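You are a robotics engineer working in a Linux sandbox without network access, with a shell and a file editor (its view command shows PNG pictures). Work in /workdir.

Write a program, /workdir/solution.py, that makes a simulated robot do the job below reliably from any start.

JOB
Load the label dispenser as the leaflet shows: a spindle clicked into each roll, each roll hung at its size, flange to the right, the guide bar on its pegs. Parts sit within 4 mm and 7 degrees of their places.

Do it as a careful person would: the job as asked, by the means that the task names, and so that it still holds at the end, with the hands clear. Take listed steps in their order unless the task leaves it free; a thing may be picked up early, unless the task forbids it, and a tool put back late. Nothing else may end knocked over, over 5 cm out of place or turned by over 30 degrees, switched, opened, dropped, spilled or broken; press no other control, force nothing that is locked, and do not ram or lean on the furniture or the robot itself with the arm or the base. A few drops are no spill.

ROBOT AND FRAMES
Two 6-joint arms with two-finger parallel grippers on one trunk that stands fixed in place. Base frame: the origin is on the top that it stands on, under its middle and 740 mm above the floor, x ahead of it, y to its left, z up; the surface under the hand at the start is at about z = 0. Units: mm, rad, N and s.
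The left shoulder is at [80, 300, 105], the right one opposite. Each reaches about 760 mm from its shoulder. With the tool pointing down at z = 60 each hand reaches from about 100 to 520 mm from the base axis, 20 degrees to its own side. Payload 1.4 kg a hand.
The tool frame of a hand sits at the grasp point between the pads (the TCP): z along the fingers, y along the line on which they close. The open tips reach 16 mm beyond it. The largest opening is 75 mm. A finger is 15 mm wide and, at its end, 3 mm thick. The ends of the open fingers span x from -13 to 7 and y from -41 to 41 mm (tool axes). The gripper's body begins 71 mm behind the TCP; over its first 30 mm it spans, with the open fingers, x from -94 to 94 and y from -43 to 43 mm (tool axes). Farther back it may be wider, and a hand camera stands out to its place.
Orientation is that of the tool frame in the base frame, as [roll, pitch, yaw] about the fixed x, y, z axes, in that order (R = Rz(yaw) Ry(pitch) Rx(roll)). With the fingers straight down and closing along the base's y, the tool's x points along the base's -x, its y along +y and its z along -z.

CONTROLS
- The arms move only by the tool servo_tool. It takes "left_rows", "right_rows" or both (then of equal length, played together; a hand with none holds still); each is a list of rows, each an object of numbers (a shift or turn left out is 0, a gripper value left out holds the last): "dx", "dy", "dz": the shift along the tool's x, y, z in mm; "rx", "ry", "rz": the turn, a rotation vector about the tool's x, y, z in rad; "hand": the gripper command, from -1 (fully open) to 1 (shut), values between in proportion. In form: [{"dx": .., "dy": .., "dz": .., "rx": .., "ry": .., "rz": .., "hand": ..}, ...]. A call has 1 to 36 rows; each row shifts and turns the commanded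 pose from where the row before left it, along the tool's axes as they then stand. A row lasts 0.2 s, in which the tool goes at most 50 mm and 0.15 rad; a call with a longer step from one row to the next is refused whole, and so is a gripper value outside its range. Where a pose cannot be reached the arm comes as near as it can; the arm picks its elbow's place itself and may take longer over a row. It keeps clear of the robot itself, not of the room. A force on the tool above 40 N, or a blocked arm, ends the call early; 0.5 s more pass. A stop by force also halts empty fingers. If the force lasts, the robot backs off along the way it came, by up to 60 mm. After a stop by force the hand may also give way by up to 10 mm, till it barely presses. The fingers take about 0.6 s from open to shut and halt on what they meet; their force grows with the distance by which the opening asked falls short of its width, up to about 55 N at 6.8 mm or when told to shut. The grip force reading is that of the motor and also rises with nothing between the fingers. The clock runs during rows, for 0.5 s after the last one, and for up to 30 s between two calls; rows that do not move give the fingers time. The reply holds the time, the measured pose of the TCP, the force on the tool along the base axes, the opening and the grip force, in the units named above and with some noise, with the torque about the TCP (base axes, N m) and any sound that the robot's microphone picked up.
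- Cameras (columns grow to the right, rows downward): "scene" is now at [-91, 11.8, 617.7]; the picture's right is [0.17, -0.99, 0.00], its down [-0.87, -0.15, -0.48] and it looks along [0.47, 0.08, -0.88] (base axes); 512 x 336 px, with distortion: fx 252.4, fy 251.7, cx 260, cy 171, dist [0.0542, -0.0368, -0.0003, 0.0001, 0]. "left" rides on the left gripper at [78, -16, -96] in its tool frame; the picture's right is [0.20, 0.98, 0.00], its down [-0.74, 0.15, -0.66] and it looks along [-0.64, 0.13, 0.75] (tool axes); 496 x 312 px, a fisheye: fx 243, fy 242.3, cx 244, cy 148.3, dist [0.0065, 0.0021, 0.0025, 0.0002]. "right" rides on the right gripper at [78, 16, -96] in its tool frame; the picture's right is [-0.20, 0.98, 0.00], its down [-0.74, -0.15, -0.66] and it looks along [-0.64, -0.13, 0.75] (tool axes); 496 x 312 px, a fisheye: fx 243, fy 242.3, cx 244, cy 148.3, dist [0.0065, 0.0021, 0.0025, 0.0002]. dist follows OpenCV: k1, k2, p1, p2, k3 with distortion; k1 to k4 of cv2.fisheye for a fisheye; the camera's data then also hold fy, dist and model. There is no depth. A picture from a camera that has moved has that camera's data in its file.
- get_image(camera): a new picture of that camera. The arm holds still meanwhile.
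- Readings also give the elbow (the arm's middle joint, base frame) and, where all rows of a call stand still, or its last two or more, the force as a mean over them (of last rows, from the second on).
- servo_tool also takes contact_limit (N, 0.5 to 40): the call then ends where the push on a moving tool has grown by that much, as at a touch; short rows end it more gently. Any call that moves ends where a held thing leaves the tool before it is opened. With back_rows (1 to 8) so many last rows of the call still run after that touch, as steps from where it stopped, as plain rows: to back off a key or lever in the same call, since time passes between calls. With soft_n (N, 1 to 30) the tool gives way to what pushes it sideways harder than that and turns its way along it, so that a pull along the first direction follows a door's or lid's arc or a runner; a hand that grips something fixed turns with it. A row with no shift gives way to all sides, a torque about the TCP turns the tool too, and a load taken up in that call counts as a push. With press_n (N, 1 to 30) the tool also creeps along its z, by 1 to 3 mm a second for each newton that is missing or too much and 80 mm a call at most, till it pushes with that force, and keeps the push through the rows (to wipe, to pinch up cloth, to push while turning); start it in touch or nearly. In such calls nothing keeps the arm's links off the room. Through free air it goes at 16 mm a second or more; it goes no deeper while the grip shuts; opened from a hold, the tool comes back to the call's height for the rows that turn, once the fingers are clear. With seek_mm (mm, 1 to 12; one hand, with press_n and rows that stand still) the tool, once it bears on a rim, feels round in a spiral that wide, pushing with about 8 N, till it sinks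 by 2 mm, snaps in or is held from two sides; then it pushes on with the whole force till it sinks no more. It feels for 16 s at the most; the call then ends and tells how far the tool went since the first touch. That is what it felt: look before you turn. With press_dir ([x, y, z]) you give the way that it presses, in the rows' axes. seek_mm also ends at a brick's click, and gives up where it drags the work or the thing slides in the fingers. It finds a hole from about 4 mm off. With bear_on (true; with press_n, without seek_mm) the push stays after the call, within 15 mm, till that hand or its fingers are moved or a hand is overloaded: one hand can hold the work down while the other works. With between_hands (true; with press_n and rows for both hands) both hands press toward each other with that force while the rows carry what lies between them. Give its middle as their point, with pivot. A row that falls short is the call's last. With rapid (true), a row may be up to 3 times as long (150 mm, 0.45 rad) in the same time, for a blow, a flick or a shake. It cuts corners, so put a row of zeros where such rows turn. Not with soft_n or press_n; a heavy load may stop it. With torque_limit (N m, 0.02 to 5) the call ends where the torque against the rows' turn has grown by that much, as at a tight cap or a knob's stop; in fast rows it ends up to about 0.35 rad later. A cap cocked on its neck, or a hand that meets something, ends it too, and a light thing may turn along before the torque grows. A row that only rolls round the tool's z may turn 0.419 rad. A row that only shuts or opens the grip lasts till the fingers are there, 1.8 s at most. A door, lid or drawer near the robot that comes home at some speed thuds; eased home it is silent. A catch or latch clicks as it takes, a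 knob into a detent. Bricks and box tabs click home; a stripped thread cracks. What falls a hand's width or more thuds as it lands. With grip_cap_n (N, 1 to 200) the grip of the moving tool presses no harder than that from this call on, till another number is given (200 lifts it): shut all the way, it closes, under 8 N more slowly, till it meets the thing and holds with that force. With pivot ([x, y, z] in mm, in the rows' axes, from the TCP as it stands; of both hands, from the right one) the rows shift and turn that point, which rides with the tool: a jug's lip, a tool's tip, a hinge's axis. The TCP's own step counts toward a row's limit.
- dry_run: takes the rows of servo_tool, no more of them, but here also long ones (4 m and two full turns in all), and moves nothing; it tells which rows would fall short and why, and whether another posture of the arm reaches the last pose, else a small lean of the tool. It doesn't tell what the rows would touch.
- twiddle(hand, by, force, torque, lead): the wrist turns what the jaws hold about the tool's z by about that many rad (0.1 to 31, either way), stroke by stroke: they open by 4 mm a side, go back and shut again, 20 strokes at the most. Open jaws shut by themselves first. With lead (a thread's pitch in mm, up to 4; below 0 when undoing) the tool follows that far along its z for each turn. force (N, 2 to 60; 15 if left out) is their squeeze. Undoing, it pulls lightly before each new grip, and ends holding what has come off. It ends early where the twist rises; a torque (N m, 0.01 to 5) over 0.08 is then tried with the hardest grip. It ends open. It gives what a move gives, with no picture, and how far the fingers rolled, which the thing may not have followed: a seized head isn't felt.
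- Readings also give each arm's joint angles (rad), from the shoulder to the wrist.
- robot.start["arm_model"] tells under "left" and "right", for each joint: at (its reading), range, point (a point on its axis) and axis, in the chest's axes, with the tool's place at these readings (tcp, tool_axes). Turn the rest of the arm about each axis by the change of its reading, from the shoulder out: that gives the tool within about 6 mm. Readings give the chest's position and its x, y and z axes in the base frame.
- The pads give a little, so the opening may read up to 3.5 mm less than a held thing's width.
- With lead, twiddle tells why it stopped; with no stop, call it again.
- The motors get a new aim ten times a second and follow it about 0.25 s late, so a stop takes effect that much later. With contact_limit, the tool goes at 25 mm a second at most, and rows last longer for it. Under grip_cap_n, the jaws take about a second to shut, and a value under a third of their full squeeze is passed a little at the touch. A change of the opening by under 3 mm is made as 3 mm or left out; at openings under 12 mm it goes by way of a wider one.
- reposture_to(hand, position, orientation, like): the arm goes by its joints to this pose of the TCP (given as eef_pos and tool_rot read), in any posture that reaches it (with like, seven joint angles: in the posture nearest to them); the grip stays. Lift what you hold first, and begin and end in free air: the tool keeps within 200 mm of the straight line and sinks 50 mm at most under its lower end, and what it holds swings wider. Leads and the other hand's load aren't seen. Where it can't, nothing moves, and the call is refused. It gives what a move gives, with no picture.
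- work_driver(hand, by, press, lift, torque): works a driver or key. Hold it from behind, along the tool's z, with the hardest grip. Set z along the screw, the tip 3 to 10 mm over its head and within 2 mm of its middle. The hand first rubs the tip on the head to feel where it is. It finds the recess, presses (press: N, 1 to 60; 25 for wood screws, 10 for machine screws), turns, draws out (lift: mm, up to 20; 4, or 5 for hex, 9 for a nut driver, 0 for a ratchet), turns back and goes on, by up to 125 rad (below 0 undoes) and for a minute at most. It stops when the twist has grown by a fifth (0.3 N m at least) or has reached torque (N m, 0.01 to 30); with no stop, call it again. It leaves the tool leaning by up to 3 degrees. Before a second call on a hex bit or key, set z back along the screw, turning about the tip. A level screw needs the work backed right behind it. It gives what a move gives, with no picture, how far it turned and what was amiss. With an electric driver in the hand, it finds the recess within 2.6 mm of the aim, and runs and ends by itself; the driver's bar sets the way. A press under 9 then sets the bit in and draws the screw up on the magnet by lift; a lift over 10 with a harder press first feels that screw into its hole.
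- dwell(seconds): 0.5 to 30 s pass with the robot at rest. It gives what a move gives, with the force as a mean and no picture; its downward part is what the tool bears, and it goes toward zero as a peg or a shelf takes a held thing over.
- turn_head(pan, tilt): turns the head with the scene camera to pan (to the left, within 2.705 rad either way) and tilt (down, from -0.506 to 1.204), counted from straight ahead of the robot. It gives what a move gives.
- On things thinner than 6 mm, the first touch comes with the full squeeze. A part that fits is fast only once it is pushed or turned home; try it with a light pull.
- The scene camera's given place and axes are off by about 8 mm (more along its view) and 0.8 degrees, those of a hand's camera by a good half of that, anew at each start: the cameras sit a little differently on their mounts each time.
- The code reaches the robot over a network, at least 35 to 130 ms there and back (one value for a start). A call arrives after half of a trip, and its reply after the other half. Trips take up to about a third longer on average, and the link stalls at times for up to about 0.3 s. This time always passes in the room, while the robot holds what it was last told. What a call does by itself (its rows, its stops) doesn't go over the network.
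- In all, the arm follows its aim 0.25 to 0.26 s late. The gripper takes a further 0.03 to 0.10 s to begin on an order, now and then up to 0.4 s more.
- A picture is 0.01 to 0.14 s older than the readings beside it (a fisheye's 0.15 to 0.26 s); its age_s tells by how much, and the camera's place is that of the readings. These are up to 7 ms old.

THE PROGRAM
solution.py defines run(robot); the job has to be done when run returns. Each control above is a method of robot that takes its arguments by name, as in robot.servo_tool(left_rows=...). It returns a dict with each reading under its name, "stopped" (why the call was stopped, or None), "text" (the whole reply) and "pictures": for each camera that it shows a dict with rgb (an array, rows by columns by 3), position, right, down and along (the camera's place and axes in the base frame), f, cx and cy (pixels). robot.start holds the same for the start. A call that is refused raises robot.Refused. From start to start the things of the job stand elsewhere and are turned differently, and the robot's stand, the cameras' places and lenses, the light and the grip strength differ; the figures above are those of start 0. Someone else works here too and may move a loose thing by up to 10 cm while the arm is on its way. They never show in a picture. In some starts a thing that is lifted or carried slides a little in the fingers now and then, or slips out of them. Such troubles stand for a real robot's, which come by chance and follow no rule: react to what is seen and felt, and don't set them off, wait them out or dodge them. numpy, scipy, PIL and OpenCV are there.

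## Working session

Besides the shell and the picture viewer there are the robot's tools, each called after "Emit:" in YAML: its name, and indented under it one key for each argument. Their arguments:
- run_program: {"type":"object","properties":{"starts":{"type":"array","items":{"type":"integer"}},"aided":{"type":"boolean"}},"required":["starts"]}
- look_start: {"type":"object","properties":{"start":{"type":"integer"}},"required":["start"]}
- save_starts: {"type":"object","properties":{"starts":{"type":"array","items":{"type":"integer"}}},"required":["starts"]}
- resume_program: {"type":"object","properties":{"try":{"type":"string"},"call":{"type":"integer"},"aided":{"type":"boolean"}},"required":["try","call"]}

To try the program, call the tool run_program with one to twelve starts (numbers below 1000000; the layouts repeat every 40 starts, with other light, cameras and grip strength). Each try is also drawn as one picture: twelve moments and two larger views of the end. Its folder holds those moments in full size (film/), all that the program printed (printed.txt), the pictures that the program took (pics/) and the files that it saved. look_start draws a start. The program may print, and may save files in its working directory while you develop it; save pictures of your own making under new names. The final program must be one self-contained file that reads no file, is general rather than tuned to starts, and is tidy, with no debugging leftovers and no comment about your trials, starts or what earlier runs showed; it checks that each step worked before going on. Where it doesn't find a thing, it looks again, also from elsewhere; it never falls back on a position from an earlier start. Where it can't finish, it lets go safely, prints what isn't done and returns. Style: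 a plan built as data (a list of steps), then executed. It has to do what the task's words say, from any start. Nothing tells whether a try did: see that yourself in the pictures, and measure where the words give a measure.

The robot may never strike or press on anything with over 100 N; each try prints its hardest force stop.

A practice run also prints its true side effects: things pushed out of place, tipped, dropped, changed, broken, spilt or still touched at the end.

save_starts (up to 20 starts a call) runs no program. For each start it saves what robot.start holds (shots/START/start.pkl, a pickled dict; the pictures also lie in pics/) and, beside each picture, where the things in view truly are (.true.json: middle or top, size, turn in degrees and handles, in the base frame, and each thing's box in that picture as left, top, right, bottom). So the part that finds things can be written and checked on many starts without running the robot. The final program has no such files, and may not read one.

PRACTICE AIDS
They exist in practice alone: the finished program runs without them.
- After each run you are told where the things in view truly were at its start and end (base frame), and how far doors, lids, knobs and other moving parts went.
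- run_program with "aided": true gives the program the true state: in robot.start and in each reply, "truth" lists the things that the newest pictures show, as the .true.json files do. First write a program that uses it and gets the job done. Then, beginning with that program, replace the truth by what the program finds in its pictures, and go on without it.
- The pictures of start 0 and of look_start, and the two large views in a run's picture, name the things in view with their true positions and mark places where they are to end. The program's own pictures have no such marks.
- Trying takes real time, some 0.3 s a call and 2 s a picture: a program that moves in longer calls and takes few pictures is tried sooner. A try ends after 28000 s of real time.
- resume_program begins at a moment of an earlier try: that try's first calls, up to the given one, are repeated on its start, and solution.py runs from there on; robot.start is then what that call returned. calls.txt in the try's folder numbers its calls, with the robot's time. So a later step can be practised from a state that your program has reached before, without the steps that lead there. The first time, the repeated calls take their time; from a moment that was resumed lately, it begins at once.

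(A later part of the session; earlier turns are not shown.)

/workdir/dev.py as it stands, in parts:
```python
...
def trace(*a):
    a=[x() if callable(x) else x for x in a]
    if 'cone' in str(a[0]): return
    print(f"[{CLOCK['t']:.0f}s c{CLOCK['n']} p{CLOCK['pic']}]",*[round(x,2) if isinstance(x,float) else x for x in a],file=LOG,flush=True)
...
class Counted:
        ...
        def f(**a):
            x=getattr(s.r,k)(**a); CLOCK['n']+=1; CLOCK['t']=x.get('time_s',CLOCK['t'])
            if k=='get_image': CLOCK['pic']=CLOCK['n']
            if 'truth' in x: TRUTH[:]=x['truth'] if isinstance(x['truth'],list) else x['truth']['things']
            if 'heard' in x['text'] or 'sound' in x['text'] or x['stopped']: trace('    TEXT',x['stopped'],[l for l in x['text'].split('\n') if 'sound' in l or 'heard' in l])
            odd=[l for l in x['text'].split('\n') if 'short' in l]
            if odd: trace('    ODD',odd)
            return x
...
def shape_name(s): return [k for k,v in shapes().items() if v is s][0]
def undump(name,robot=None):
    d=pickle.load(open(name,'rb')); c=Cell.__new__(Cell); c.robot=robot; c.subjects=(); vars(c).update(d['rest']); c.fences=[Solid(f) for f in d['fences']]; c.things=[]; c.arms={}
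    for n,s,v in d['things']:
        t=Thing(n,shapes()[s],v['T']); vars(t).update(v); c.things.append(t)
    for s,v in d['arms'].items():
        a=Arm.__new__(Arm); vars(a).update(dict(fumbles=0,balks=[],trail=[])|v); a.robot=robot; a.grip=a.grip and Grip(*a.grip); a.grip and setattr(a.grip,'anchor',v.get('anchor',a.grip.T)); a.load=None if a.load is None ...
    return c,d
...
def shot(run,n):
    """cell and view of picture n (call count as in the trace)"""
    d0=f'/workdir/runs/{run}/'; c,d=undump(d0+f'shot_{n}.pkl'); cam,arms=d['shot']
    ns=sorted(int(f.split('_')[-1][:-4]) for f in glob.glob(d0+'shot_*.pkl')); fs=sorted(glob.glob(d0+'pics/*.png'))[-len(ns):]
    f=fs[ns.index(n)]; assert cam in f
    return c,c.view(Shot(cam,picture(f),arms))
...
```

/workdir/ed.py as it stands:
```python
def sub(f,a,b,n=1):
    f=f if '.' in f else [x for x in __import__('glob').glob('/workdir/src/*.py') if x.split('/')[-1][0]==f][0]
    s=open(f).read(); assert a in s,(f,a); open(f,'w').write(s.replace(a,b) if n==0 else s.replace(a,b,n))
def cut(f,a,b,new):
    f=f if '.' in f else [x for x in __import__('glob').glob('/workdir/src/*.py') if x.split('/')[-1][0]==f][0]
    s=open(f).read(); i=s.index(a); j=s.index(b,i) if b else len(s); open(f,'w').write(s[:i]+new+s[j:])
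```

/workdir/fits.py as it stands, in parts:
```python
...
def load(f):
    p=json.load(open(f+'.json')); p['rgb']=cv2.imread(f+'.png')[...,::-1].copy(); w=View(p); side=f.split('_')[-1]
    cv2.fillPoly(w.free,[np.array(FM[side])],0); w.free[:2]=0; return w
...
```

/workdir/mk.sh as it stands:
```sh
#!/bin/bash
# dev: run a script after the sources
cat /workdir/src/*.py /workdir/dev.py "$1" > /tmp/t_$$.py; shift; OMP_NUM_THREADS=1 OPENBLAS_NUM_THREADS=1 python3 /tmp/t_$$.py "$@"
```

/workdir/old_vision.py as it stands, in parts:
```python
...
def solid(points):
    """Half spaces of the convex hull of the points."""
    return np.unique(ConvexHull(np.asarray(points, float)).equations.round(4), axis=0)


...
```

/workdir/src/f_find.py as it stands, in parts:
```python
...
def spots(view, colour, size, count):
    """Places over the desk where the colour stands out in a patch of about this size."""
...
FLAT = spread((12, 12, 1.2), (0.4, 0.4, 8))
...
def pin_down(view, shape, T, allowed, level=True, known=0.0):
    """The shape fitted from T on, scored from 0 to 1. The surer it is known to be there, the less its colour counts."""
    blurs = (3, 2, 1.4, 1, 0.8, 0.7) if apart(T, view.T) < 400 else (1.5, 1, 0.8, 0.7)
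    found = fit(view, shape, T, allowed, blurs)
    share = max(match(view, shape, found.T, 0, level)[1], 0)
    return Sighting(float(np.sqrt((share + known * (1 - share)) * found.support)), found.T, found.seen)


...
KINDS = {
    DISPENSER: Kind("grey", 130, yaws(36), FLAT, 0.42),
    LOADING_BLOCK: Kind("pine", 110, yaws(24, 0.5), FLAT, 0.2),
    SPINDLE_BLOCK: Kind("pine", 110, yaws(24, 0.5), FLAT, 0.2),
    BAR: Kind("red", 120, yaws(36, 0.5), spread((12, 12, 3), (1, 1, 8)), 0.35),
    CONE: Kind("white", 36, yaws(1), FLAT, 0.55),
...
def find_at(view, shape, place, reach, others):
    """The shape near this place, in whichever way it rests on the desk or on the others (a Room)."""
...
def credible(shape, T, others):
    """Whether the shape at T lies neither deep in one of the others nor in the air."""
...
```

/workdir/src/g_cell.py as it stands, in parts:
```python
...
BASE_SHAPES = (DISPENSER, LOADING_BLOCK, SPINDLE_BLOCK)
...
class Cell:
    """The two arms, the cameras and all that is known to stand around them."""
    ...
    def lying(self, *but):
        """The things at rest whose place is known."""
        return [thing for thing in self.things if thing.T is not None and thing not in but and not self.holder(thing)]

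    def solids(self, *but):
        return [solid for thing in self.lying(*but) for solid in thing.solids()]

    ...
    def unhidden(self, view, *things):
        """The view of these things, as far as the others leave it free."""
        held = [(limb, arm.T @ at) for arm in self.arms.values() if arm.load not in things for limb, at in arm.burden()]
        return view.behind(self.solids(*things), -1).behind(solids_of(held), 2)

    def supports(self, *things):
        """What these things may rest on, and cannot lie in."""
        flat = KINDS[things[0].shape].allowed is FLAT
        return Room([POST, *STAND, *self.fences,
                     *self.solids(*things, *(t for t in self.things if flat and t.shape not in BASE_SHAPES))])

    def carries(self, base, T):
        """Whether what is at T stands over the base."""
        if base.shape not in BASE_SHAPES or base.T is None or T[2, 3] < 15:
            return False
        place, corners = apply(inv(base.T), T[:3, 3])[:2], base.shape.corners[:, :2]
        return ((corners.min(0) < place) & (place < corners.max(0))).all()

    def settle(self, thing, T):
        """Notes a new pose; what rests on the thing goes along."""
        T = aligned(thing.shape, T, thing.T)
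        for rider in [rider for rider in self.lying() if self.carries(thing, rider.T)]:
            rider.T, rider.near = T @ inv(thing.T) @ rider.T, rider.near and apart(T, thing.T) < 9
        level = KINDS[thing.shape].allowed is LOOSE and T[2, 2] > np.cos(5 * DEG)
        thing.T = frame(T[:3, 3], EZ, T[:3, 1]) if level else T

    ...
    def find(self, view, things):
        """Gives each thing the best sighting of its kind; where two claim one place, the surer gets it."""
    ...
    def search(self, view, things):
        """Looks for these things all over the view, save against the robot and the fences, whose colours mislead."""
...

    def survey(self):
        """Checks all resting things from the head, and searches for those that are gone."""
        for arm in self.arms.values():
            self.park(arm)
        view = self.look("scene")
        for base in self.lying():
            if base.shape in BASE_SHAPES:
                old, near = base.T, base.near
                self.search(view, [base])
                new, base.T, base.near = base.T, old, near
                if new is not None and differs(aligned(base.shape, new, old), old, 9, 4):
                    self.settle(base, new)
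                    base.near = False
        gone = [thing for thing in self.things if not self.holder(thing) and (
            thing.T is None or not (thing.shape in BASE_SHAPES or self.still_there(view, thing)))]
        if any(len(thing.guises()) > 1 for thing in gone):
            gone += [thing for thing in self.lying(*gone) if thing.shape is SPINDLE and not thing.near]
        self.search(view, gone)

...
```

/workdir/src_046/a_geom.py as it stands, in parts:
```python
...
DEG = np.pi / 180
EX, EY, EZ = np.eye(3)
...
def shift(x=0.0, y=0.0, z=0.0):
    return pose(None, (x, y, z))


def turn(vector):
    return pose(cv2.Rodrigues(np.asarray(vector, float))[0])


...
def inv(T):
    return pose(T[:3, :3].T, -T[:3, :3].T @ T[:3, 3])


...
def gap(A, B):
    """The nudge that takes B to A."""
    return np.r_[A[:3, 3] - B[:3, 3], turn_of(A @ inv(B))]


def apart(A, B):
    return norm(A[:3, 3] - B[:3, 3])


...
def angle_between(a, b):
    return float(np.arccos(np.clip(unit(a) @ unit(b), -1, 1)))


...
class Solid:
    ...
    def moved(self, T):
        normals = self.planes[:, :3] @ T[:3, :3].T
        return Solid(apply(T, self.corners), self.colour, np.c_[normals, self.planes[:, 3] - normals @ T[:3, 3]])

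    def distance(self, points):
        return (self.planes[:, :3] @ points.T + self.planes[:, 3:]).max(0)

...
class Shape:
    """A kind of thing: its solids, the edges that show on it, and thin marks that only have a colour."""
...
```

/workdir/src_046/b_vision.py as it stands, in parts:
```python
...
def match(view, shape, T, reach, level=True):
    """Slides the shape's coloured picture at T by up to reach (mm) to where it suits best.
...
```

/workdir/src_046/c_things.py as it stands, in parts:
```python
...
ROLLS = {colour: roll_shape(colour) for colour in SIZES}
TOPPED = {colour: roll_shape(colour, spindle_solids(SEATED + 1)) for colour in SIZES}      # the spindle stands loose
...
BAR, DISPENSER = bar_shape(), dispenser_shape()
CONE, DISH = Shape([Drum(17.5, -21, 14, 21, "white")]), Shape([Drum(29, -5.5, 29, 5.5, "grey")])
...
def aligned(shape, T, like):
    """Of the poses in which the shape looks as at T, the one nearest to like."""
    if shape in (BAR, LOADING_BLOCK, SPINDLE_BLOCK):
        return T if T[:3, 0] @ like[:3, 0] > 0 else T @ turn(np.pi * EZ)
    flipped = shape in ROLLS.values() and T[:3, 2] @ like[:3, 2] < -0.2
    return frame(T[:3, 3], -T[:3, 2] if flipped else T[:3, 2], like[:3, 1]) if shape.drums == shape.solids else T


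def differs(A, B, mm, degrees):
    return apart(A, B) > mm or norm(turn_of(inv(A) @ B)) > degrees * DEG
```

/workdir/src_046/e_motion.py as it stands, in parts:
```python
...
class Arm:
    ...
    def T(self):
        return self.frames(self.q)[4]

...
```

View /workdir/v/a.png

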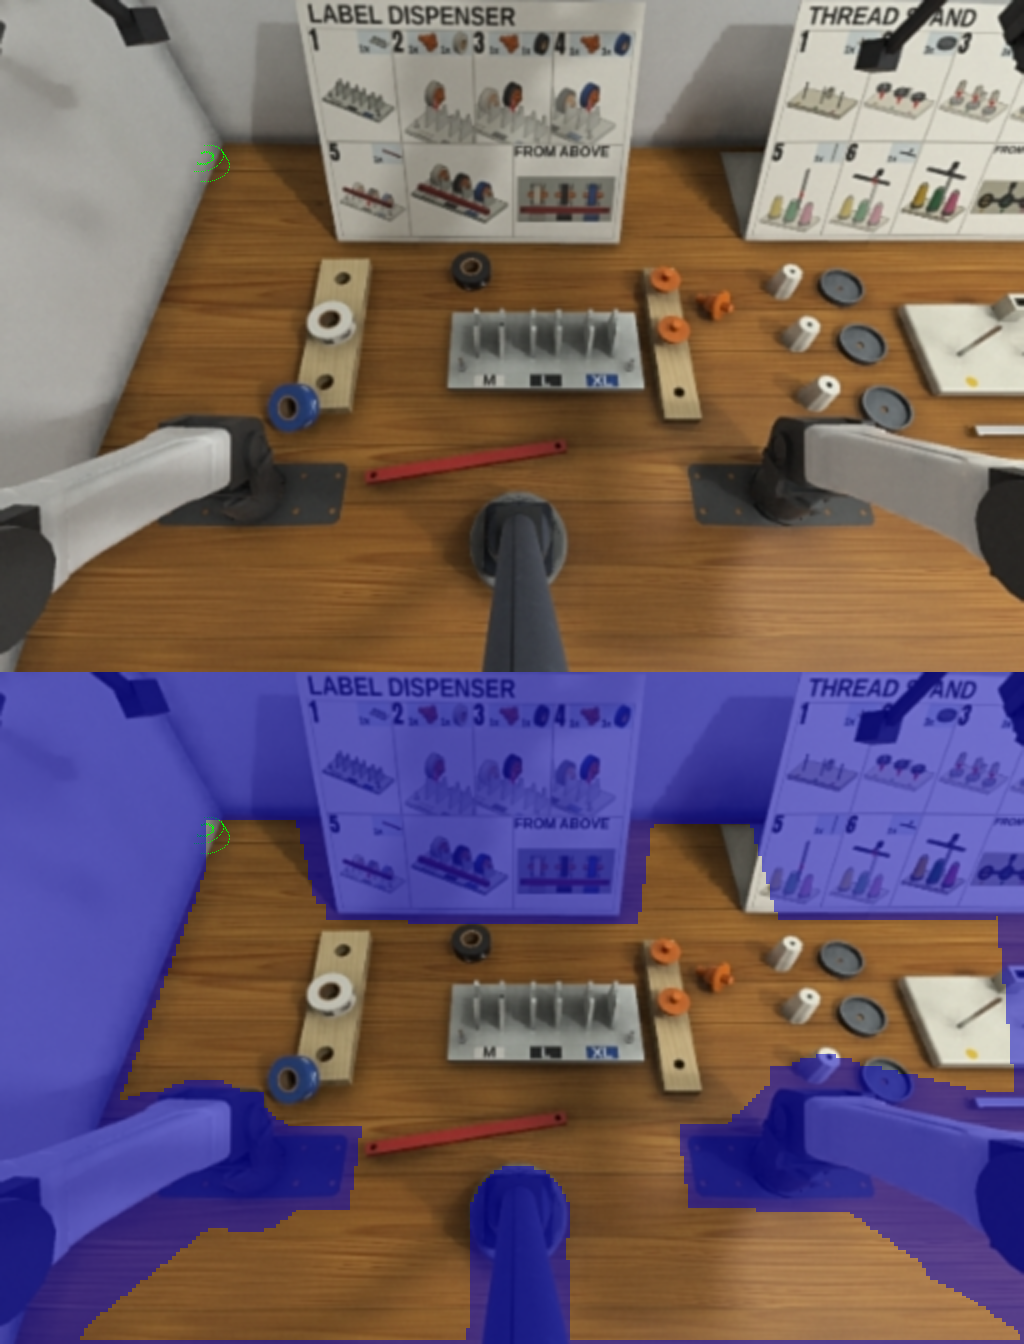

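```bash
cd /workdir && cat > x.py <<'EOF'
c,v=shot('047_start85',62)
plain=copy.copy(v); plain.depth=v.depth*(v.depth>5e3)
flat=[t for t in c.things if t.shape in (*BASE_SHAPES,BAR)]
small=[t for t in c.things if t not in flat]
for t in c.things: t.T=None
for t in flat: c.find(plain,[t])
u=c.unhidden(plain,*small); others=c.supports(*small)
for shape in (ROLLS['white'],TOPPED['white'],CONE):
  k=KINDS[shape]
  for p in spots(u,k.colour,k.size,20):
    s=find_at(u,shape,p,.55*k.size,others)
    if s.score>.3: print(shape_name(shape),p,round(s.score,2),s.T[:3,3],round(angle_between(s.T[:3,2],EZ)/DEG),round(s.seen,2),credible(shape,s.T,others), round(min(f.distance(s.T[None,:3,3])[0] for f in c.fences)))
EOF
./mk.sh x.py; cat src/b_vision.py
```

```text
white [ 336. -440.   22.] 0.75 [ 337.22 -440.46   25.23] 44 1.0 True 96
white [ 248. -440.   22.] 0.73 [ 249.83 -442.86   25.67] 46 1.0 True 174
white [ 440. -352.   22.] 0.71 [ 448.65 -345.97   28.26] 101 0.93 True 42
white [264. 236.  22.] 0.87 [273.21 245.93  27.36] 3 0.99 True 151
white [ 260. -368.   22.] 0.57 [ 252.82 -366.31   25.54] 86 1.0 True 172
white [ 348. -372.   22.] 0.59 [ 332.58 -364.92   28.42] 79 1.0 True 102
white [ 212. -136.   22.] 0.68 [ 228.06 -127.83   29.14] 93 0.78 True 192
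white [204.  68.  22.] 0.59 [197.17  59.49  31.01] 90 0.99 True 220
white [ 288. -620.   22.] 0.56 [ 262.27 -587.68   26.44] 82 1.0 True 164
white [276.  72.  22.] 0.58 [237.42  64.18  29.4 ] 72 0.87 True 184
white [ 200. -528.   22.] 0.4 [ 202.32 -548.82   26.95] 88 1.0 True 217
white [ 288. -532.   22.] 0.36 [ 273.49 -532.18   27.08] 95 1.0 True 154
white [ 552. -348.   22.] 0.49 [ 516.28 -332.76   23.3 ] 62 1.0 True 55
white [580. 488.  22.] 0.9 [557.15 482.31  29.99] 52 0.73 False 14
white [212. -68.  22.] 0.56 [218.05 -73.84  25.39] 48 0.98 True 199
white [ 200. -588.   22.] 0.4 [ 200.19 -567.52   29.39] 84 0.92 True 220
white [204.  12.  22.] 0.49 [207.58  14.03  24.19] 36 0.99 True 208
white [ 276. -144.   22.] 0.75 [ 259.22 -133.57   30.8 ] 94 0.66 True 165
white [284. -68.  22.] 0.84 [280.77 -75.93  29.63] 59 0.99 True 145
white [280.   0.  22.] 0.63 [242.22  13.64  28.69] 79 0.84 True 179
Twhite [264. 236.  22.] 0.31 [266.75 241.41  41.  ] 6 1.0 True 163
CONE [ 356. -376.   22.] 0.69 [ 347.97 -368.55   20.92] 0 1.0 True 85
CONE [ 268. -376.   22.] 0.75 [ 264.55 -370.23   20.94] 0 1.0 True 159
CONE [ 332. -440.   22.] 0.36 [ 343.89 -449.03   21.07] 0 1.0 True 88
CONE [ 240. -444.   22.] 0.42 [ 246.43 -442.18   20.82] 0 1.0 True 175
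CONE [ 432. -348.   22.] 0.53 [ 452.34 -350.58   20.98] 0 0.84 True 37
CONE [ 292. -628.   22.] 0.57 [ 285.73 -609.23   21.05] 0 0.98 True 140
CONE [ 192. -524.   22.] 0.48 [ 206.77 -540.36   20.97] 0 1.0 True 211
CONE [ 292. -524.   22.] 0.41 [ 284.87 -537.65   20.97] 0 1.0 True 141
CONE [ 192. -592.   22.] 0.37 [ 205.3  -592.8    21.12] 0 0.79 True 212
# ---------------------------------------------------------------- pictures

WOOD = np.array([0.39, 0.60, 0.0])      # the desk's log red/green, log green/blue and log light

# How much a pixel speaks for a colour (1 or more: fully; -1 or less: against), from its two tints and its light.
COLOURS = {
    "desk": lambda a, b, light: np.minimum((a - 0.23) / 0.05, (b - 0.27) / 0.06),
    "orange": lambda a, b, light: np.minimum((a - np.minimum(0.52, 0.25 + 0.42 * b)) / 0.06, (b - a / 3) / 0.08),
    "red": lambda a, b, light: np.minimum((a - np.maximum(1.5 * b, 0) - 0.12) / 0.15, (0.4 - b) / 0.12),
    "blue": lambda a, b, light: np.maximum((-0.22 - a - b) / 0.15,
                                           np.minimum(np.maximum((a - b - 0.15) / 0.1, (-1.1 - light) / 0.2), 0)),
    "grey": lambda a, b, light: (0.3 - np.abs(a + b - 0.05)) / 0.12,
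    "white": lambda a, b, light: np.minimum((0.3 - np.abs(a + b - 0.1)) / 0.12, (light + 0.35) / 0.4),
    "black": lambda a, b, light: np.minimum((0.4 - np.abs(a + b - 0.12)) / 0.15, (-0.15 - light) / 0.3),
    "pine": lambda a, b, light: np.maximum(np.minimum(np.minimum(0.27 - a, b - 0.19), 0.13 - a + 0.4 * b) / 0.04,
                                           np.minimum(np.maximum(a - b + 0.02, 0.27 - b) / 0.08, 0)),
    "card": lambda a, b, light: (a - 0.13) / 0.08,
    "hole": lambda a, b, light: (0.1 - light) / 0.3,
}


def sample(image, uv, outside=0):
    shape = uv.shape[:-1]
    uv = uv.reshape(-1, 2).astype(np.float32)
    uv = np.vstack([uv, np.zeros((512 - len(uv) % 512, 2), np.float32)]).reshape(-1, 512, 2)
    got = cv2.remap(image, uv, None, cv2.INTER_LINEAR, borderValue=outside)
    return got.reshape((-1,) + image.shape[2:])[:int(np.prod(shape))].reshape(shape + image.shape[2:])


def camera_pose(picture):
    axes = np.column_stack([picture["right"], picture["down"], picture["along"]])
    return pose(Rotation.from_matrix(axes).as_matrix(), picture["position"])


def tones_of(picture):
    """Each pixel's two tints and its light."""
    log = np.log(cv2.GaussianBlur(np.asarray(picture["rgb"], np.float32), (0, 0), 0.6) + 8)
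    return np.dstack([log[..., 0] - log[..., 1], log[..., 1] - log[..., 2], log[..., 1]])


def wood_tones(picture):
    """A sample of the picture's tones that may be those of the desk's wood."""
    tones = tones_of(picture)[::6, ::6]
    return tones[(np.abs(tones[..., :2] - WOOD[:2]) < (0.35, 0.3)).all(-1)]


def commonest(tones):
    """The tone that most of these are near: for the wood, it tells the camera's colour cast."""
    tone = np.median(tones, axis=0)
    return np.median(tones[(np.abs(tones - tone)[:, :2] < (0.14, 0.24)).all(-1)], axis=0)


class View:
    """One picture with its lens. T is the camera's pose; depth holds how far each pixel sees unhindered."""

    def __init__(self, picture, T, wood):
        self.T = T
        self.f = np.array([picture["f"], picture.get("fy", picture["f"])])
        self.c = np.array([picture["cx"], picture["cy"]])
        self.k = np.array(picture["dist"], float)
        self.fisheye = picture["model"] == "fisheye"
        self.rgb = cv2.GaussianBlur(np.asarray(picture["rgb"], np.float32), (0, 0), 0.6)
        self.size = np.array(self.rgb.shape[1::-1])
        self.rays = self.rays_of(np.moveaxis(np.indices(self.size), 0, -1).transpose(1, 0, 2))
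        self.depth = np.pad(1e4 * (self.rays[2:-2, 2:-2, 2] > np.cos(59 * DEG)), 2).astype(np.float32)
        self.tones = np.moveaxis(tones_of(picture) - wood + WOOD, -1, 0)
        self.glare = np.where((self.rgb[..., 0] > 246) & (self.tones[1] > 0.2), 0.45, -1).astype(np.float32)
        self.maps = {}

    def like(self, colour):
        if colour not in self.maps:
            self.maps[colour] = np.clip(COLOURS[colour](*self.tones), -1, 1).astype(np.float32)
        return self.maps[colour]

    def may_be(self, colour):
        """As like, but with some credit where glare has clipped the red by which orange differs from wood."""
        return np.maximum(self.like(colour), self.glare) if colour == "orange" else self.like(colour)

    def bend(self, t):
        k, t2 = self.k, t * t
        return 1 + t2 * (k[0] + t2 * (k[1] + (t2 * (k[2] + t2 * k[3]) if self.fisheye else 0)))

    def rays_of(self, uv):
        """The directions of these pixels, in the camera's frame."""
        d = (np.asarray(uv, float) - self.c) / self.f
        t = r = np.maximum(np.linalg.norm(d, axis=-1), 1e-9)
        for _ in range(4):
            t = r / self.bend(t)
        t = t if self.fisheye else np.arctan(t)
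        return np.concatenate([d * (np.sin(t) / r)[..., None], np.cos(t)[..., None]], -1)

    def pixels(self, points):
        X = apply(inv(self.T), points)
        r = np.maximum(np.hypot(X[..., 0], X[..., 1]), 1e-9)
        t = np.arctan2(r, X[..., 2])
        t = t if self.fisheye else np.tan(np.minimum(t, 1.0))
        return X[..., :2] * (t * self.bend(t) / r)[..., None] * self.f + self.c

    def shows(self, points):
        return sample(self.depth, self.pixels(points)) > np.linalg.norm(points - self.T[:3, 3], axis=-1)

    def window(self, points, border):
        uv = self.pixels(points)
        return (np.clip(uv.min(0) - border, 0, self.size).astype(int),
                np.clip(uv.max(0) + border + 1, 0, self.size).astype(int))

    def behind(self, solids, grow):
        """This view, with nothing seen behind these solids, grown by so many mm."""
        view = copy.copy(self)
        view.depth = depth = self.depth.copy()
        for solid in solids:
            c = solid.corners
            (u0, v0), (u1, v1) = self.window((c[:, None] + c[::3]).reshape(-1, 3) / 2, 6 + 2 * grow)
            rays = self.rays[v0:v1:2, u0:u1:2]
            if rays.size:
                found = solid.moved(inv(self.T)).entry(np.zeros(3), rays.reshape(-1, 3), grow)
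                found = np.where(found > 0, found, np.inf).reshape(rays.shape[:2]).repeat(2, 0).repeat(2, 1)
                depth[v0:v1, u0:u1] = np.minimum(depth[v0:v1, u0:u1], found[:v1 - v0, :u1 - u0])
        return view


def match(view, shape, T, reach, level=True):
    """Slides the shape's coloured picture at T by up to reach (mm) to where it suits best.

    Gives the area that speaks for it there, less that of its colour close around it; the share of its unhidden area
    that this is; and the pose: at the same height if level, else at the same distance from the camera."""
    eye, distance = view.T[:3, 3], apart(T, view.T)
    scale = view.f[0] / distance
    rim = int(2 + 5 * scale)
    lo, hi = view.window(apply(T, shape.corners), rim + 1)
    stride = int(np.sqrt(np.prod(hi - lo) / 2500)) + 1
    rays = view.rays[lo[1]:hi[1]:stride, lo[0]:hi[0]:stride]
    if not rays.size:
        return 0.0, 0.0, T
    local, bodies = inv(T) @ view.T, shape.solids + shape.marks
    hits = np.array([b.entry(local[:3, 3], rays.reshape(-1, 3) @ local[:3, :3].T) for b in bodies])
    inside = np.isfinite(hits.min(0)).reshape(rays.shape[:2])
    colours = np.array([b.colour for b in bodies])[hits.argmin(0)].reshape(inside.shape)
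    n = int(reach * scale) + 1
    wide = np.arange(lo[1] - n, hi[1] + n), np.arange(lo[0] - n, hi[0] + n)
    wide = np.ix_(np.clip(wide[0], 0, view.size[1] - 1), np.clip(wide[1], 0, view.size[0] - 1))
    free = (view.depth[wide] > distance - 12).astype(np.float32)

    def covered(image, mask):
        stamp = np.zeros((hi - lo)[::-1], np.float32)
        stamp[::stride, ::stride] = mask * (stride / scale) ** 2
        return cv2.matchTemplate(image, stamp, cv2.TM_CCORR)

    outside = ndimage.distance_transform_edt(~inside) * stride
    score = sum(covered(view.may_be(c)[wide] * free, inside & (colours == c)) for c in set(colours[inside]))
    score = score - covered(np.maximum(view.like(shape.colour)[wide], 0) * (view.depth[wide] > 5e3),
                            (outside > 1.5) & (outside <= rim))
    whole, steps = inside.sum() * (stride / scale) ** 2 + 1e-6, np.arange(-n, n + 1)
    v, u = np.unravel_index(np.argmax(score - 0.03 * whole * np.hypot(steps, steps[:, None]) / n), score.shape)
    ray = view.T[:3, :3] @ view.rays_of(view.pixels(T[:3, 3]) + (u - n, v - n))
    length = (T[2, 3] - eye[2]) / ray[2] if level and ray[2] < -0.2 else distance
    share = score[v, u] / max(covered(free, inside)[v, u], 0.4 * whole)
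    return float(score[v, u]), float(share), pose(T[:3, :3], eye + ray * length)


def edge_peaks(view, uv, normal, reach):
    """Offsets along the normals, and strengths from 0 to 1, of the colour steps near these pixels."""
    steps = np.arange(-reach - 1.5, reach + 1.6, 0.5)
    spots = uv[:, None] + steps[:, None] * normal[:, None]
    along = normal[:, None, ::-1] * (1, -1)
    colours = sum(sample(view.rgb, spots + k * along) for k in (-1, 0, 1)) / 3
    change, hue = colours[:, 4:] - colours[:, :-4], unit(colours[:, 2:-2] + 8)
    g = np.sqrt(9 * (change ** 2).sum(2) - 8 * (change * hue).sum(2) ** 2)   # a shadow leaves the hue as it is
    left, mid, right = g[:, :-2], g[:, 1:-1], g[:, 2:]
    peak = (mid > left) & (mid >= right)
    offsets = steps[3:-3] + 0.25 * (left - right) / np.minimum(left + right - 2 * mid, -1e-6) * peak
    contrast = mid / (colours.mean(axis=(1, 2))[:, None] + 25)
    return offsets, np.clip((contrast - 0.07) / 0.3, 0, 1) * peak * np.sqrt(mid / (g.max(1, keepdims=True) + 1e-6))


EDGE_DOUBT = 0.25       # by how many mm a thing may look larger or smaller than it is
Fit = namedtuple("Fit", "T support seen information")


def fit(view, shape, T, spread, blurs=(3, 2, 1.4, 1, 0.8, 0.7)):
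    """Lays the shape's edges on the picture's, from T on. spread (6 x 6) says how far the pose may be from T."""
    prior, start, swell = block_diag(np.linalg.inv(spread), EDGE_DOUBT ** -2), T, 0.0
    for blur in blurs:
        edges = shape.outline(apply(inv(T), view.T[:3, 3]))
        shown = view.shows(apply(T, edges[:, :3]))
        if shown.sum() < 12:
            return Fit(start, 0.0, 0.0, np.zeros((6, 6)))
        points, ways = edges[shown, :3] * (1 + swell * shape.stretch), edges[shown, 3:]
        uv = view.pixels(apply(T, points))
        normal = unit((view.pixels(apply(T, points + 0.5 * ways)) - uv)[:, ::-1] * (1, -1))
        offsets, strength = edge_peaks(view, uv, normal, np.ceil(2.5 * blur))
        J = np.stack([((view.pixels(apply(nudge(T, d[:6]), points * (1 + d[6] * shape.stretch))) - uv) * normal).sum(1)
                      / d.max() for d in np.diag([0.1] * 3 + [0.001] * 3 + [0.05])], 1)
        step = np.zeros(7)
        for _ in range(6):
            weights = strength * np.exp(-0.5 * ((offsets - (J @ step)[:, None]) / blur) ** 2)
            total = weights.sum(1)
            trust = total / (total + 0.15)
            weighted = J.T * trust / (2 * blur) ** 2
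            aim = (weights * offsets).sum(1) / (total + 1e-9)
            step = np.linalg.solve(weighted @ J + prior, weighted @ aim - prior @ np.r_[gap(T, start), swell])
        T, swell = nudge(T, step[:6]), swell + step[6]
    H = weighted @ J
    information = H[:6, :6] - np.outer(H[6, :6], H[6, :6]) / (H + prior)[6, 6]
    return Fit(T, float(trust.mean()), float(shown.mean()), information)


def spread(mm, degrees, axes=np.eye(4), place=None):
    """A pose's uncertainty: so many mm along, and degrees about, the axes of a frame.

    With the pose's place given, those axes run through the frame's origin, else through the pose's own."""
    effect = np.kron(np.eye(2), axes[:3, :3])
    if place is not None:
        effect[:3, 3:] = np.cross(axes[:3, :3].T, place - axes[:3, 3]).T
    return effect @ np.diag(np.r_[np.ones(3) * mm, np.ones(3) * degrees * DEG] ** 2) @ effect.T
```

```bash
cd /workdir && sed -n '/^class Solid/,$p' src/a_geom.py; sed -n '/^def calibrate/,$p' src/h_calib.py
```

```text
class Solid:
    """A convex body of one colour."""

    def __init__(self, corners, colour=None, planes=None):
        self.corners, self.colour = np.asarray(corners, float), colour
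        self.planes = np.unique(ConvexHull(corners).equations.round(4), axis=0) if planes is None else planes

    def moved(self, T):
        normals = self.planes[:, :3] @ T[:3, :3].T
        return Solid(apply(T, self.corners), self.colour, np.c_[normals, self.planes[:, 3] - normals @ T[:3, 3]])

    def distance(self, points):
        return (self.planes[:, :3] @ points.T + self.planes[:, 3:]).max(0)

    def entry(self, eye, rays, grow=0.0):
        """At which multiple of each ray from the eye the solid, grown a little, begins; inf for a miss."""
        start = self.planes[:, :3] @ eye + self.planes[:, 3] - grow
        rate = self.planes[:, :3] @ rays.T
        t = -start[:, None] / np.where(np.abs(rate) < 1e-9, 1e-9, rate)
        near, far = np.where(rate < 0, t, 0).max(0), np.where(rate >= 0, t, np.inf).min(0)
        return np.where(near < far, near, np.inf)

    def skin(self, step):
        """Points all over the surface, about a step apart; the corners are among them."""
        points = [self.corners]
        for a, b, c in self.corners[ConvexHull(self.corners).simplices]:
            n = int(2 * max(norm(a - b), norm(b - c), norm(c - a)) / step) + 1
            i, j = np.nonzero(np.add.outer(np.arange(n + 1), np.arange(n + 1)) <= n)
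            points.append(a + np.outer(i, b - a) / n + np.outer(j, c - a) / n)
        points = np.vstack(points)
        faces = (np.abs(points @ self.planes[:, :3].T + self.planes[:, 3]) < 0.05).sum(1)
        points = points[np.argsort(-faces, kind="stable")]
        first = np.unique(np.floor(points / step), axis=0, return_index=True)[1]
        return np.vstack([self.corners, points[first]])


def box(xs, ys, zs, colour=None):
    return Solid(list(itertools.product(xs, ys, zs)), colour)


def line(a, b, step=3.0):
    """Points along an edge, each followed by the edge's direction."""
    a, b = np.array(a, float), np.array(b, float)
    n = max(1, int(round(norm(b - a) / step)))
    return np.c_[a + (b - a) * ((np.arange(n) + 0.5) / n)[:, None], np.tile(unit(b - a), (n, 1))]


def chain(corners, step=3.0):
    return np.vstack([line(a, b, step) for a, b in zip(corners, corners[1:])])


def rectangle(xs, ys, z, step=4.0):
    return chain([(xs[i], ys[j], z) for i, j in ((0, 0), (1, 0), (1, 1), (0, 1), (0, 0))], step)


def circle(x, y, z, radius, n=None):
    a = around(n or int(12 + 1.5 * radius))
    c, s, o = np.cos(a), np.sin(a), np.zeros(len(a))
    return np.c_[np.c_[c, s, o] * radius + (x, y, z), -s, c, o]


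class Drum(Solid):
    """A round solid along z, with the radius r0 at z0 and r1 at z1."""

    def __init__(self, r0, z0, r1, z1, colour=None, x=0.0, y=0.0):
        self.wall = x, y, r0, z0, r1, z1
        self.rims = np.vstack([circle(x, y, z0, r0), circle(x, y, z1, r1)])
        n = 24 if r0 > 15 else 16
        super().__init__(np.vstack([circle(x, y, z0, r0, n), circle(x, y, z1, r1, n)])[:, :3], colour)

    def flanks(self, eye):
        """The two lines along which the wall turns away from the eye."""
        x, y, r0, z0, r1, z1 = self.wall
        e = eye - (x, y, z0)
        cosine = (r0 + (r1 - r0) * e[2] / (z1 - z0)) / max(np.hypot(e[0], e[1]), 1e-6)
        ways = [heading(np.arctan2(e[1], e[0]) + side * np.arccos(cosine)) for side in (-1, 1) if abs(cosine) < 0.97]
        return [line(r0 * way + (x, y, z0), r1 * way + (x, y, z1), 2.0) for way in ways]


class Shape:
    """A kind of thing: its solids, the edges that show on it, and thin marks that only have a colour."""

    def __init__(self, solids, edges=(), marks=(), girth=None):
        self.solids, self.marks = list(solids), list(marks)
        self.drums = [s for s in self.solids if isinstance(s, Drum)]
        self.edges = np.vstack(list(edges) + [d.rims for d in self.drums])
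        self.corners = np.vstack([s.corners for s in self.solids])
        self.colour, self.colours = self.solids[0].colour, {s.colour for s in self.solids}
        self.radius = np.linalg.norm(self.edges[:, :3], axis=1).mean()
        self.stretch = 1 / np.array(girth or [self.radius] * 3)       # along each axis, as its edges move out by 1 mm

    def outline(self, eye):
        """The edge points that are seen from the eye, with their directions."""
        points = np.vstack([self.edges] + [f for d in self.drums for f in d.flanks(eye)])
        return points[np.min([s.entry(eye, points[:, :3] - eye, -0.2) for s in self.solids], axis=0) > 1]


def calibrate(cell):
    calibration = Calibration(cell)
    calibration.overlook()
    for arm in cell.arms.values():
        for _ in range(4):
            kept = list(calibration.records)
            complete = calibration.tour(arm)
            toured = calibration.records[len(kept):]
            if not calibration.overlook() and complete:
                break
            calibration.records = [record for record in calibration.records if all(record is not r for r in toured)]
            calibration.solve()
        else:
            raise Trouble(f"the {arm.side} camera does not make out the dispenser")
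    trace(lambda: calibration.x[:34].reshape(2, -1) * ARM_ERRORS * np.where(ARM_ERRORS < 1, 57, 1))
    trace(lambda: np.linalg.norm(calibration.misses(calibration.x)[len(calibration.x):].reshape(-1, 6), axis=1))
```

```bash
cd /workdir && cat > /tmp/e.py <<'EOF'
from ed import *
sub('g','''        for base in self.lying():
            if base.shape in BASE_SHAPES:
                old, near = base.T, base.near
                self.search(view, [base])
                new, base.T, base.near = base.T, old, near
                if new is not None and differs(aligned(base.shape, new, old), old, 9, 4):
                    self.settle(base, new)
                    base.near = False
''','''        for base in self.lying():
            if base.shape in BASE_SHAPES:
                self.follow(view, base)
''')
sub('g','''    def survey(self):''','''    def follow(self, view, base):
        """Notes it if the base has been pushed aside with what rests on it; if it is not near by, searches for it."""
        old, near, riders = base.T, base.near, [rider for rider in self.lying() if self.carries(base, rider.T)]
        cargo = [solid.moved(inv(old)) for rider in riders for solid in rider.solids()]
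        whole = Shape(base.shape.solids + cargo, [base.shape.edges], base.shape.marks)
        free = self.unhidden(view, base, *riders)
        guesses = sorted((match(free, whole, old @ turn(a * DEG * EZ), 125) for a in range(-30, 31, 6)),
                         key=lambda guess: -guess[0])
        starts = [old] + [match(free, whole, T, 4)[2] for _, _, T in guesses[:4]]
        score, new, _ = max((pin_down(free, whole, T, FLAT) for T in starts), key=lambda s: s.score * min(s.seen, 0.6))
        trace("  follow", base.name, score, gap(new, old)[[0, 1, 5]] * [1, 1, 57])
        if score < 0.42 or base.sought:
            self.search(view, [base])
            new, base.T, base.near = base.T, old, near
        if new is not None and differs(aligned(base.shape, new, old), old, 9, 4):
            self.settle(base, new)
            base.near = False

    def survey(self):''')
EOF
PYTHONPATH=/workdir python3 /tmp/e.py; cat > x.py <<'EOF'
import io
LOG=io.StringIO()
part=int(sys.argv[1]); rng=np.random.default_rng(part)
runs=sorted(glob.glob('/workdir/runs/04[57]_*'))[part::2]
def oldway(c,view,base):
    old,near=base.T,base.near
    c.search(view,[base]); new,base.T,base.near=base.T,old,near
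    if new is not None and differs(aligned(base.shape,new,old),old,9,4): c.settle(base,new)
for r in runs:
    run=os.path.basename(r)
    ns=sorted(int(f.split('_')[-1][:-4]) for f in glob.glob(r+'/shot_*.pkl'))
    ns=[n for n in ns if n>64 and pickle.load(open(f'{r}/shot_{n}.pkl','rb'))['shot'][0]=='scene']
    if run.endswith('258'): ns=[578]
    for n in ns[-2:]:
        c0,v=shot(run,n)
        for name in ('dispenser','loading block','spindle block'):
            if c0[name].T is None: continue
            out=[]
            for size in (0,1):
                a=rng.uniform(0,7); d=rng.uniform(15,100)*size; yaw=rng.uniform(-15,15)*size
                for way in (oldway,Cell.follow):
                    c,_=undump(f'{r}/shot_{n}.pkl'); b=c[name]; T0=b.T
                    nr=sum(c.carries(b,t.T) for t in c.lying())
                    c.settle(b,shift(d*np.cos(a),d*np.sin(a),0)@T0@turn(yaw*DEG*EZ))
                    LOG.seek(0); LOG.truncate(); t=time.time(); way(c,v,b)
                    out.append(f"{apart(b.T,T0):.0f}"+('' if way is oldway else f"({LOG.getvalue().split('[')[1].split()[-1]} {time.time()-t:.1f}s)"))
            print(run,n,name,nr,f'{d:.0f}',out,flush=True)
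EOF
(./mk.sh x.py 0 > o1.txt 2>&1 &) ; ./mk.sh x.py 1 > o2.txt 2>&1; sleep 20; cat o1.txt o2.txt
```

```text
045_start206 623 dispenser 4 84 ['0', '0(0.68 0.4s)', '2', '2(0.68 0.3s)']
045_start206 623 loading block 0 84 ['0', '0(0.86 0.1s)', '2', '3(0.86 0.1s)']
045_start206 623 spindle block 0 88 ['0', '0(0.85 0.1s)', '1', '1(0.85 0.1s)']
045_start233 535 dispenser 4 72 ['0', '0(0.7 0.4s)', '2', '2(0.7 0.4s)']
045_start233 535 loading block 0 73 ['0', '0(0.88 0.1s)', '3', '3(0.88 0.1s)']
045_start233 535 spindle block 0 60 ['0', '0(0.79 0.1s)', '5', '5(0.78 0.1s)']
045_start240 524 dispenser 4 64 ['0', '0(0.66 0.3s)', '626', '1(0.66 0.4s)']
045_start240 524 loading block 0 34 ['0', '0(0.86 0.1s)', '3', '3(0.86 0.1s)']
045_start240 524 spindle block 0 90 ['0', '0(0.85 0.1s)', '2', '2(0.63 0.1s)']
045_start247 528 dispenser 4 35 ['0', '0(0.67 0.3s)', '1', '1(0.67 0.3s)']
045_start247 528 loading block 0 40 ['0', '0(0.84 0.1s)', '1', '1(0.84 0.1s)']
045_start247 528 spindle block 0 68 ['0', '0(0.82 0.1s)', '3', '3(0.82 0.1s)']
047_start204 568 dispenser 4 68 ['0', '0(0.72 0.3s)', '650', '2(0.72 0.4s)']
047_start204 568 loading block 0 60 ['0', '0(0.87 0.1s)', '2', '2(0.87 0.1s)']
047_start204 568 spindle block 0 25 ['0', '0(0.87 0.1s)', '1', '1(0.87 0.1s)']
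047_start223 543 dispenser 3 98 ['0', '0(0.73 0.3s)', '4', '4(0.73 0.3s)']
047_start223 543 loading block 0 56 ['0', '0(0.9 0.1s)', '2', '1(0.9 0.1s)']
047_start223 543 spindle block 0 53 ['0', '0(0.87 0.1s)', '1', '1(0.87 0.1s)']
047_start223 590 dispenser 4 76 ['0', '0(0.72 0.3s)', '1', '2(0.72 0.3s)']
047_start223 590 loading block 0 87 ['0', '0(0.9 0.1s)', '2', '1(0.9 0.1s)']
047_start223 590 spindle block 0 37 ['0', '0(0.87 0.1s)', '1', '1(0.87 0.1s)']
047_start61 510 dispenser 4 65 ['0', '0(0.69 0.3s)', '633', '3(0.68 0.3s)']
047_start61 510 loading block 0 85 ['0', '0(0.89 0.1s)', '5', '5(0.89 0.1s)']
047_start61 510 spindle block 0 87 ['0', '0(0.86 0.1s)', '2', '2(0.86 0.1s)']
047_start61 533 dispenser 4 50 ['0', '0(0.68 0.4s)', '613', '0(0.68 0.4s)']
047_start61 533 loading block 0 38 ['0', '0(0.89 0.1s)', '5', '5(0.89 0.1s)']
047_start61 533 spindle block 0 47 ['0', '0(0.86 0.1s)', '2', '2(0.86 0.1s)']
047_start80 175 dispenser 0 38 ['0', '0(0.77 0.2s)', '1', '1(0.77 0.3s)']
047_start80 175 loading block 2 42 ['0', '0(0.72 0.1s)', '2', '2(0.72 0.1s)']
047_start80 175 spindle block 0 94 ['0', '0(0.86 0.1s)', '3', '3(0.87 0.1s)']
047_start80 635 dispenser 4 76 ['0', '0(0.72 0.4s)', '2', '1(0.72 0.3s)']
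047_start80 635 loading block 0 32 ['0', '0(0.86 0.1s)', '3', '4(0.86 0.1s)']
047_start80 635 spindle block 0 16 ['0', '0(0.86 0.1s)', '3', '3(0.86 0.1s)']
047_start93 580 dispenser 4 72 ['0', '0(0.68 0.4s)', '2', '2(0.68 0.3s)']
047_start93 580 loading block 0 57 ['82', '82(0.88 0.1s)', '82', '82(0.88 0.1s)']
047_start93 580 spindle block 0 22 ['0', '0(0.88 0.1s)', '2', '2(0.88 0.1s)']
045_start228 98 dispenser 0 42 ['0', '0(0.77 0.2s)', '0', '1(0.77 0.2s)']
045_start228 625 dispenser 4 79 ['0', '0(0.64 0.3s)', '1', '2(0.65 0.3s)']
045_start228 625 loading block 0 26 ['0', '0(0.86 0.1s)', '4', '4(0.86 0.1s)']
045_start228 625 spindle block 0 56 ['0', '0(0.83 0.1s)', '2', '2(0.83 0.1s)']
045_start239 613 dispenser 4 29 ['0', '0(0.66 0.3s)', '641', '3(0.71 0.3s)']
045_start239 613 loading block 0 67 ['0', '0(0.83 0.1s)', '1', '1(0.83 0.1s)']
045_start239 613 spindle block 0 70 ['0', '0(0.73 0.1s)', '3', '3(0.73 0.1s)']
045_start245 365 dispenser 2 58 ['0', '0(0.76 0.4s)', '2', '2(0.76 0.3s)']
045_start245 365 loading block 0 31 ['0', '0(0.83 0.1s)', '5', '4(0.83 0.1s)']
045_start245 365 spindle block 0 90 ['0', '0(0.82 0.1s)', '8', '8(0.82 0.1s)']
045_start245 617 dispenser 4 86 ['0', '0(0.72 0.4s)', '1', '0(0.72 0.4s)']
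045_start245 617 loading block 0 28 ['0', '0(0.84 0.1s)', '3', '3(0.84 0.1s)']
045_start245 617 spindle block 0 72 ['0', '0(0.82 0.1s)', '8', '8(0.82 0.1s)']
045_start54 89 dispenser 0 80 ['0', '0(0.82 0.2s)', '0', '0(0.82 0.2s)']
045_start54 594 dispenser 4 47 ['0', '0(0.7 0.3s)', '1', '1(0.7 0.4s)']
045_start54 594 loading block 0 37 ['0', '0(0.89 0.1s)', '3', '3(0.89 0.1s)']
045_start54 594 spindle block 0 71 ['0', '0(0.75 0.1s)', '2', '1(0.75 0.1s)']
047_start212 574 dispenser 4 61 ['0', '0(0.71 0.4s)', '1', '2(0.71 0.4s)']
047_start212 574 loading block 0 37 ['0', '0(0.88 0.1s)', '2', '2(0.88 0.1s)']
047_start212 574 spindle block 0 72 ['0', '0(0.78 0.1s)', '2', '2(0.78 0.1s)']
047_start258 578 dispenser 4 53 ['601', '0(0.71 0.3s)', '601', '2(0.71 0.3s)']
047_start258 578 loading block 0 42 ['0', '0(0.82 0.1s)', '2', '2(0.82 0.1s)']
047_start258 578 spindle block 0 66 ['0', '0(0.76 0.1s)', '3', '3(0.76 0.1s)']
047_start73 65 dispenser 0 33 ['0', '0(0.79 0.2s)', '0', '0(0.79 0.2s)']
047_start73 548 dispenser 4 60 ['0', '0(0.73 0.3s)', '2', '2(0.73 0.3s)']
047_start73 548 loading block 0 26 ['0', '0(0.9 0.1s)', '2', '2(0.89 0.1s)']
047_start73 548 spindle block 0 48 ['0', '0(0.76 0.1s)', '4', '4(0.76 0.1s)']
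047_start85 91 dispenser 0 49 ['0', '0(0.81 0.3s)', '0', '0(0.81 0.3s)']
047_start85 91 loading block 0 70 ['0', '0(0.7 0.1s)', '2', '2(0.43 0.1s)']
047_start85 91 spindle block 2 98 ['0', '0(0.72 0.1s)', '0', '0(0.72 0.1s)']
047_start85 96 dispenser 0 16 ['0', '0(0.81 0.3s)', '0', '0(0.81 0.3s)']
047_start85 96 loading block 0 84 ['0', '0(0.7 0.1s)', '2', '2(0.7 0.1s)']
047_start85 96 spindle block 2 47 ['0', '0(0.73 0.1s)', '0', '0(0.73 0.2s)']
```

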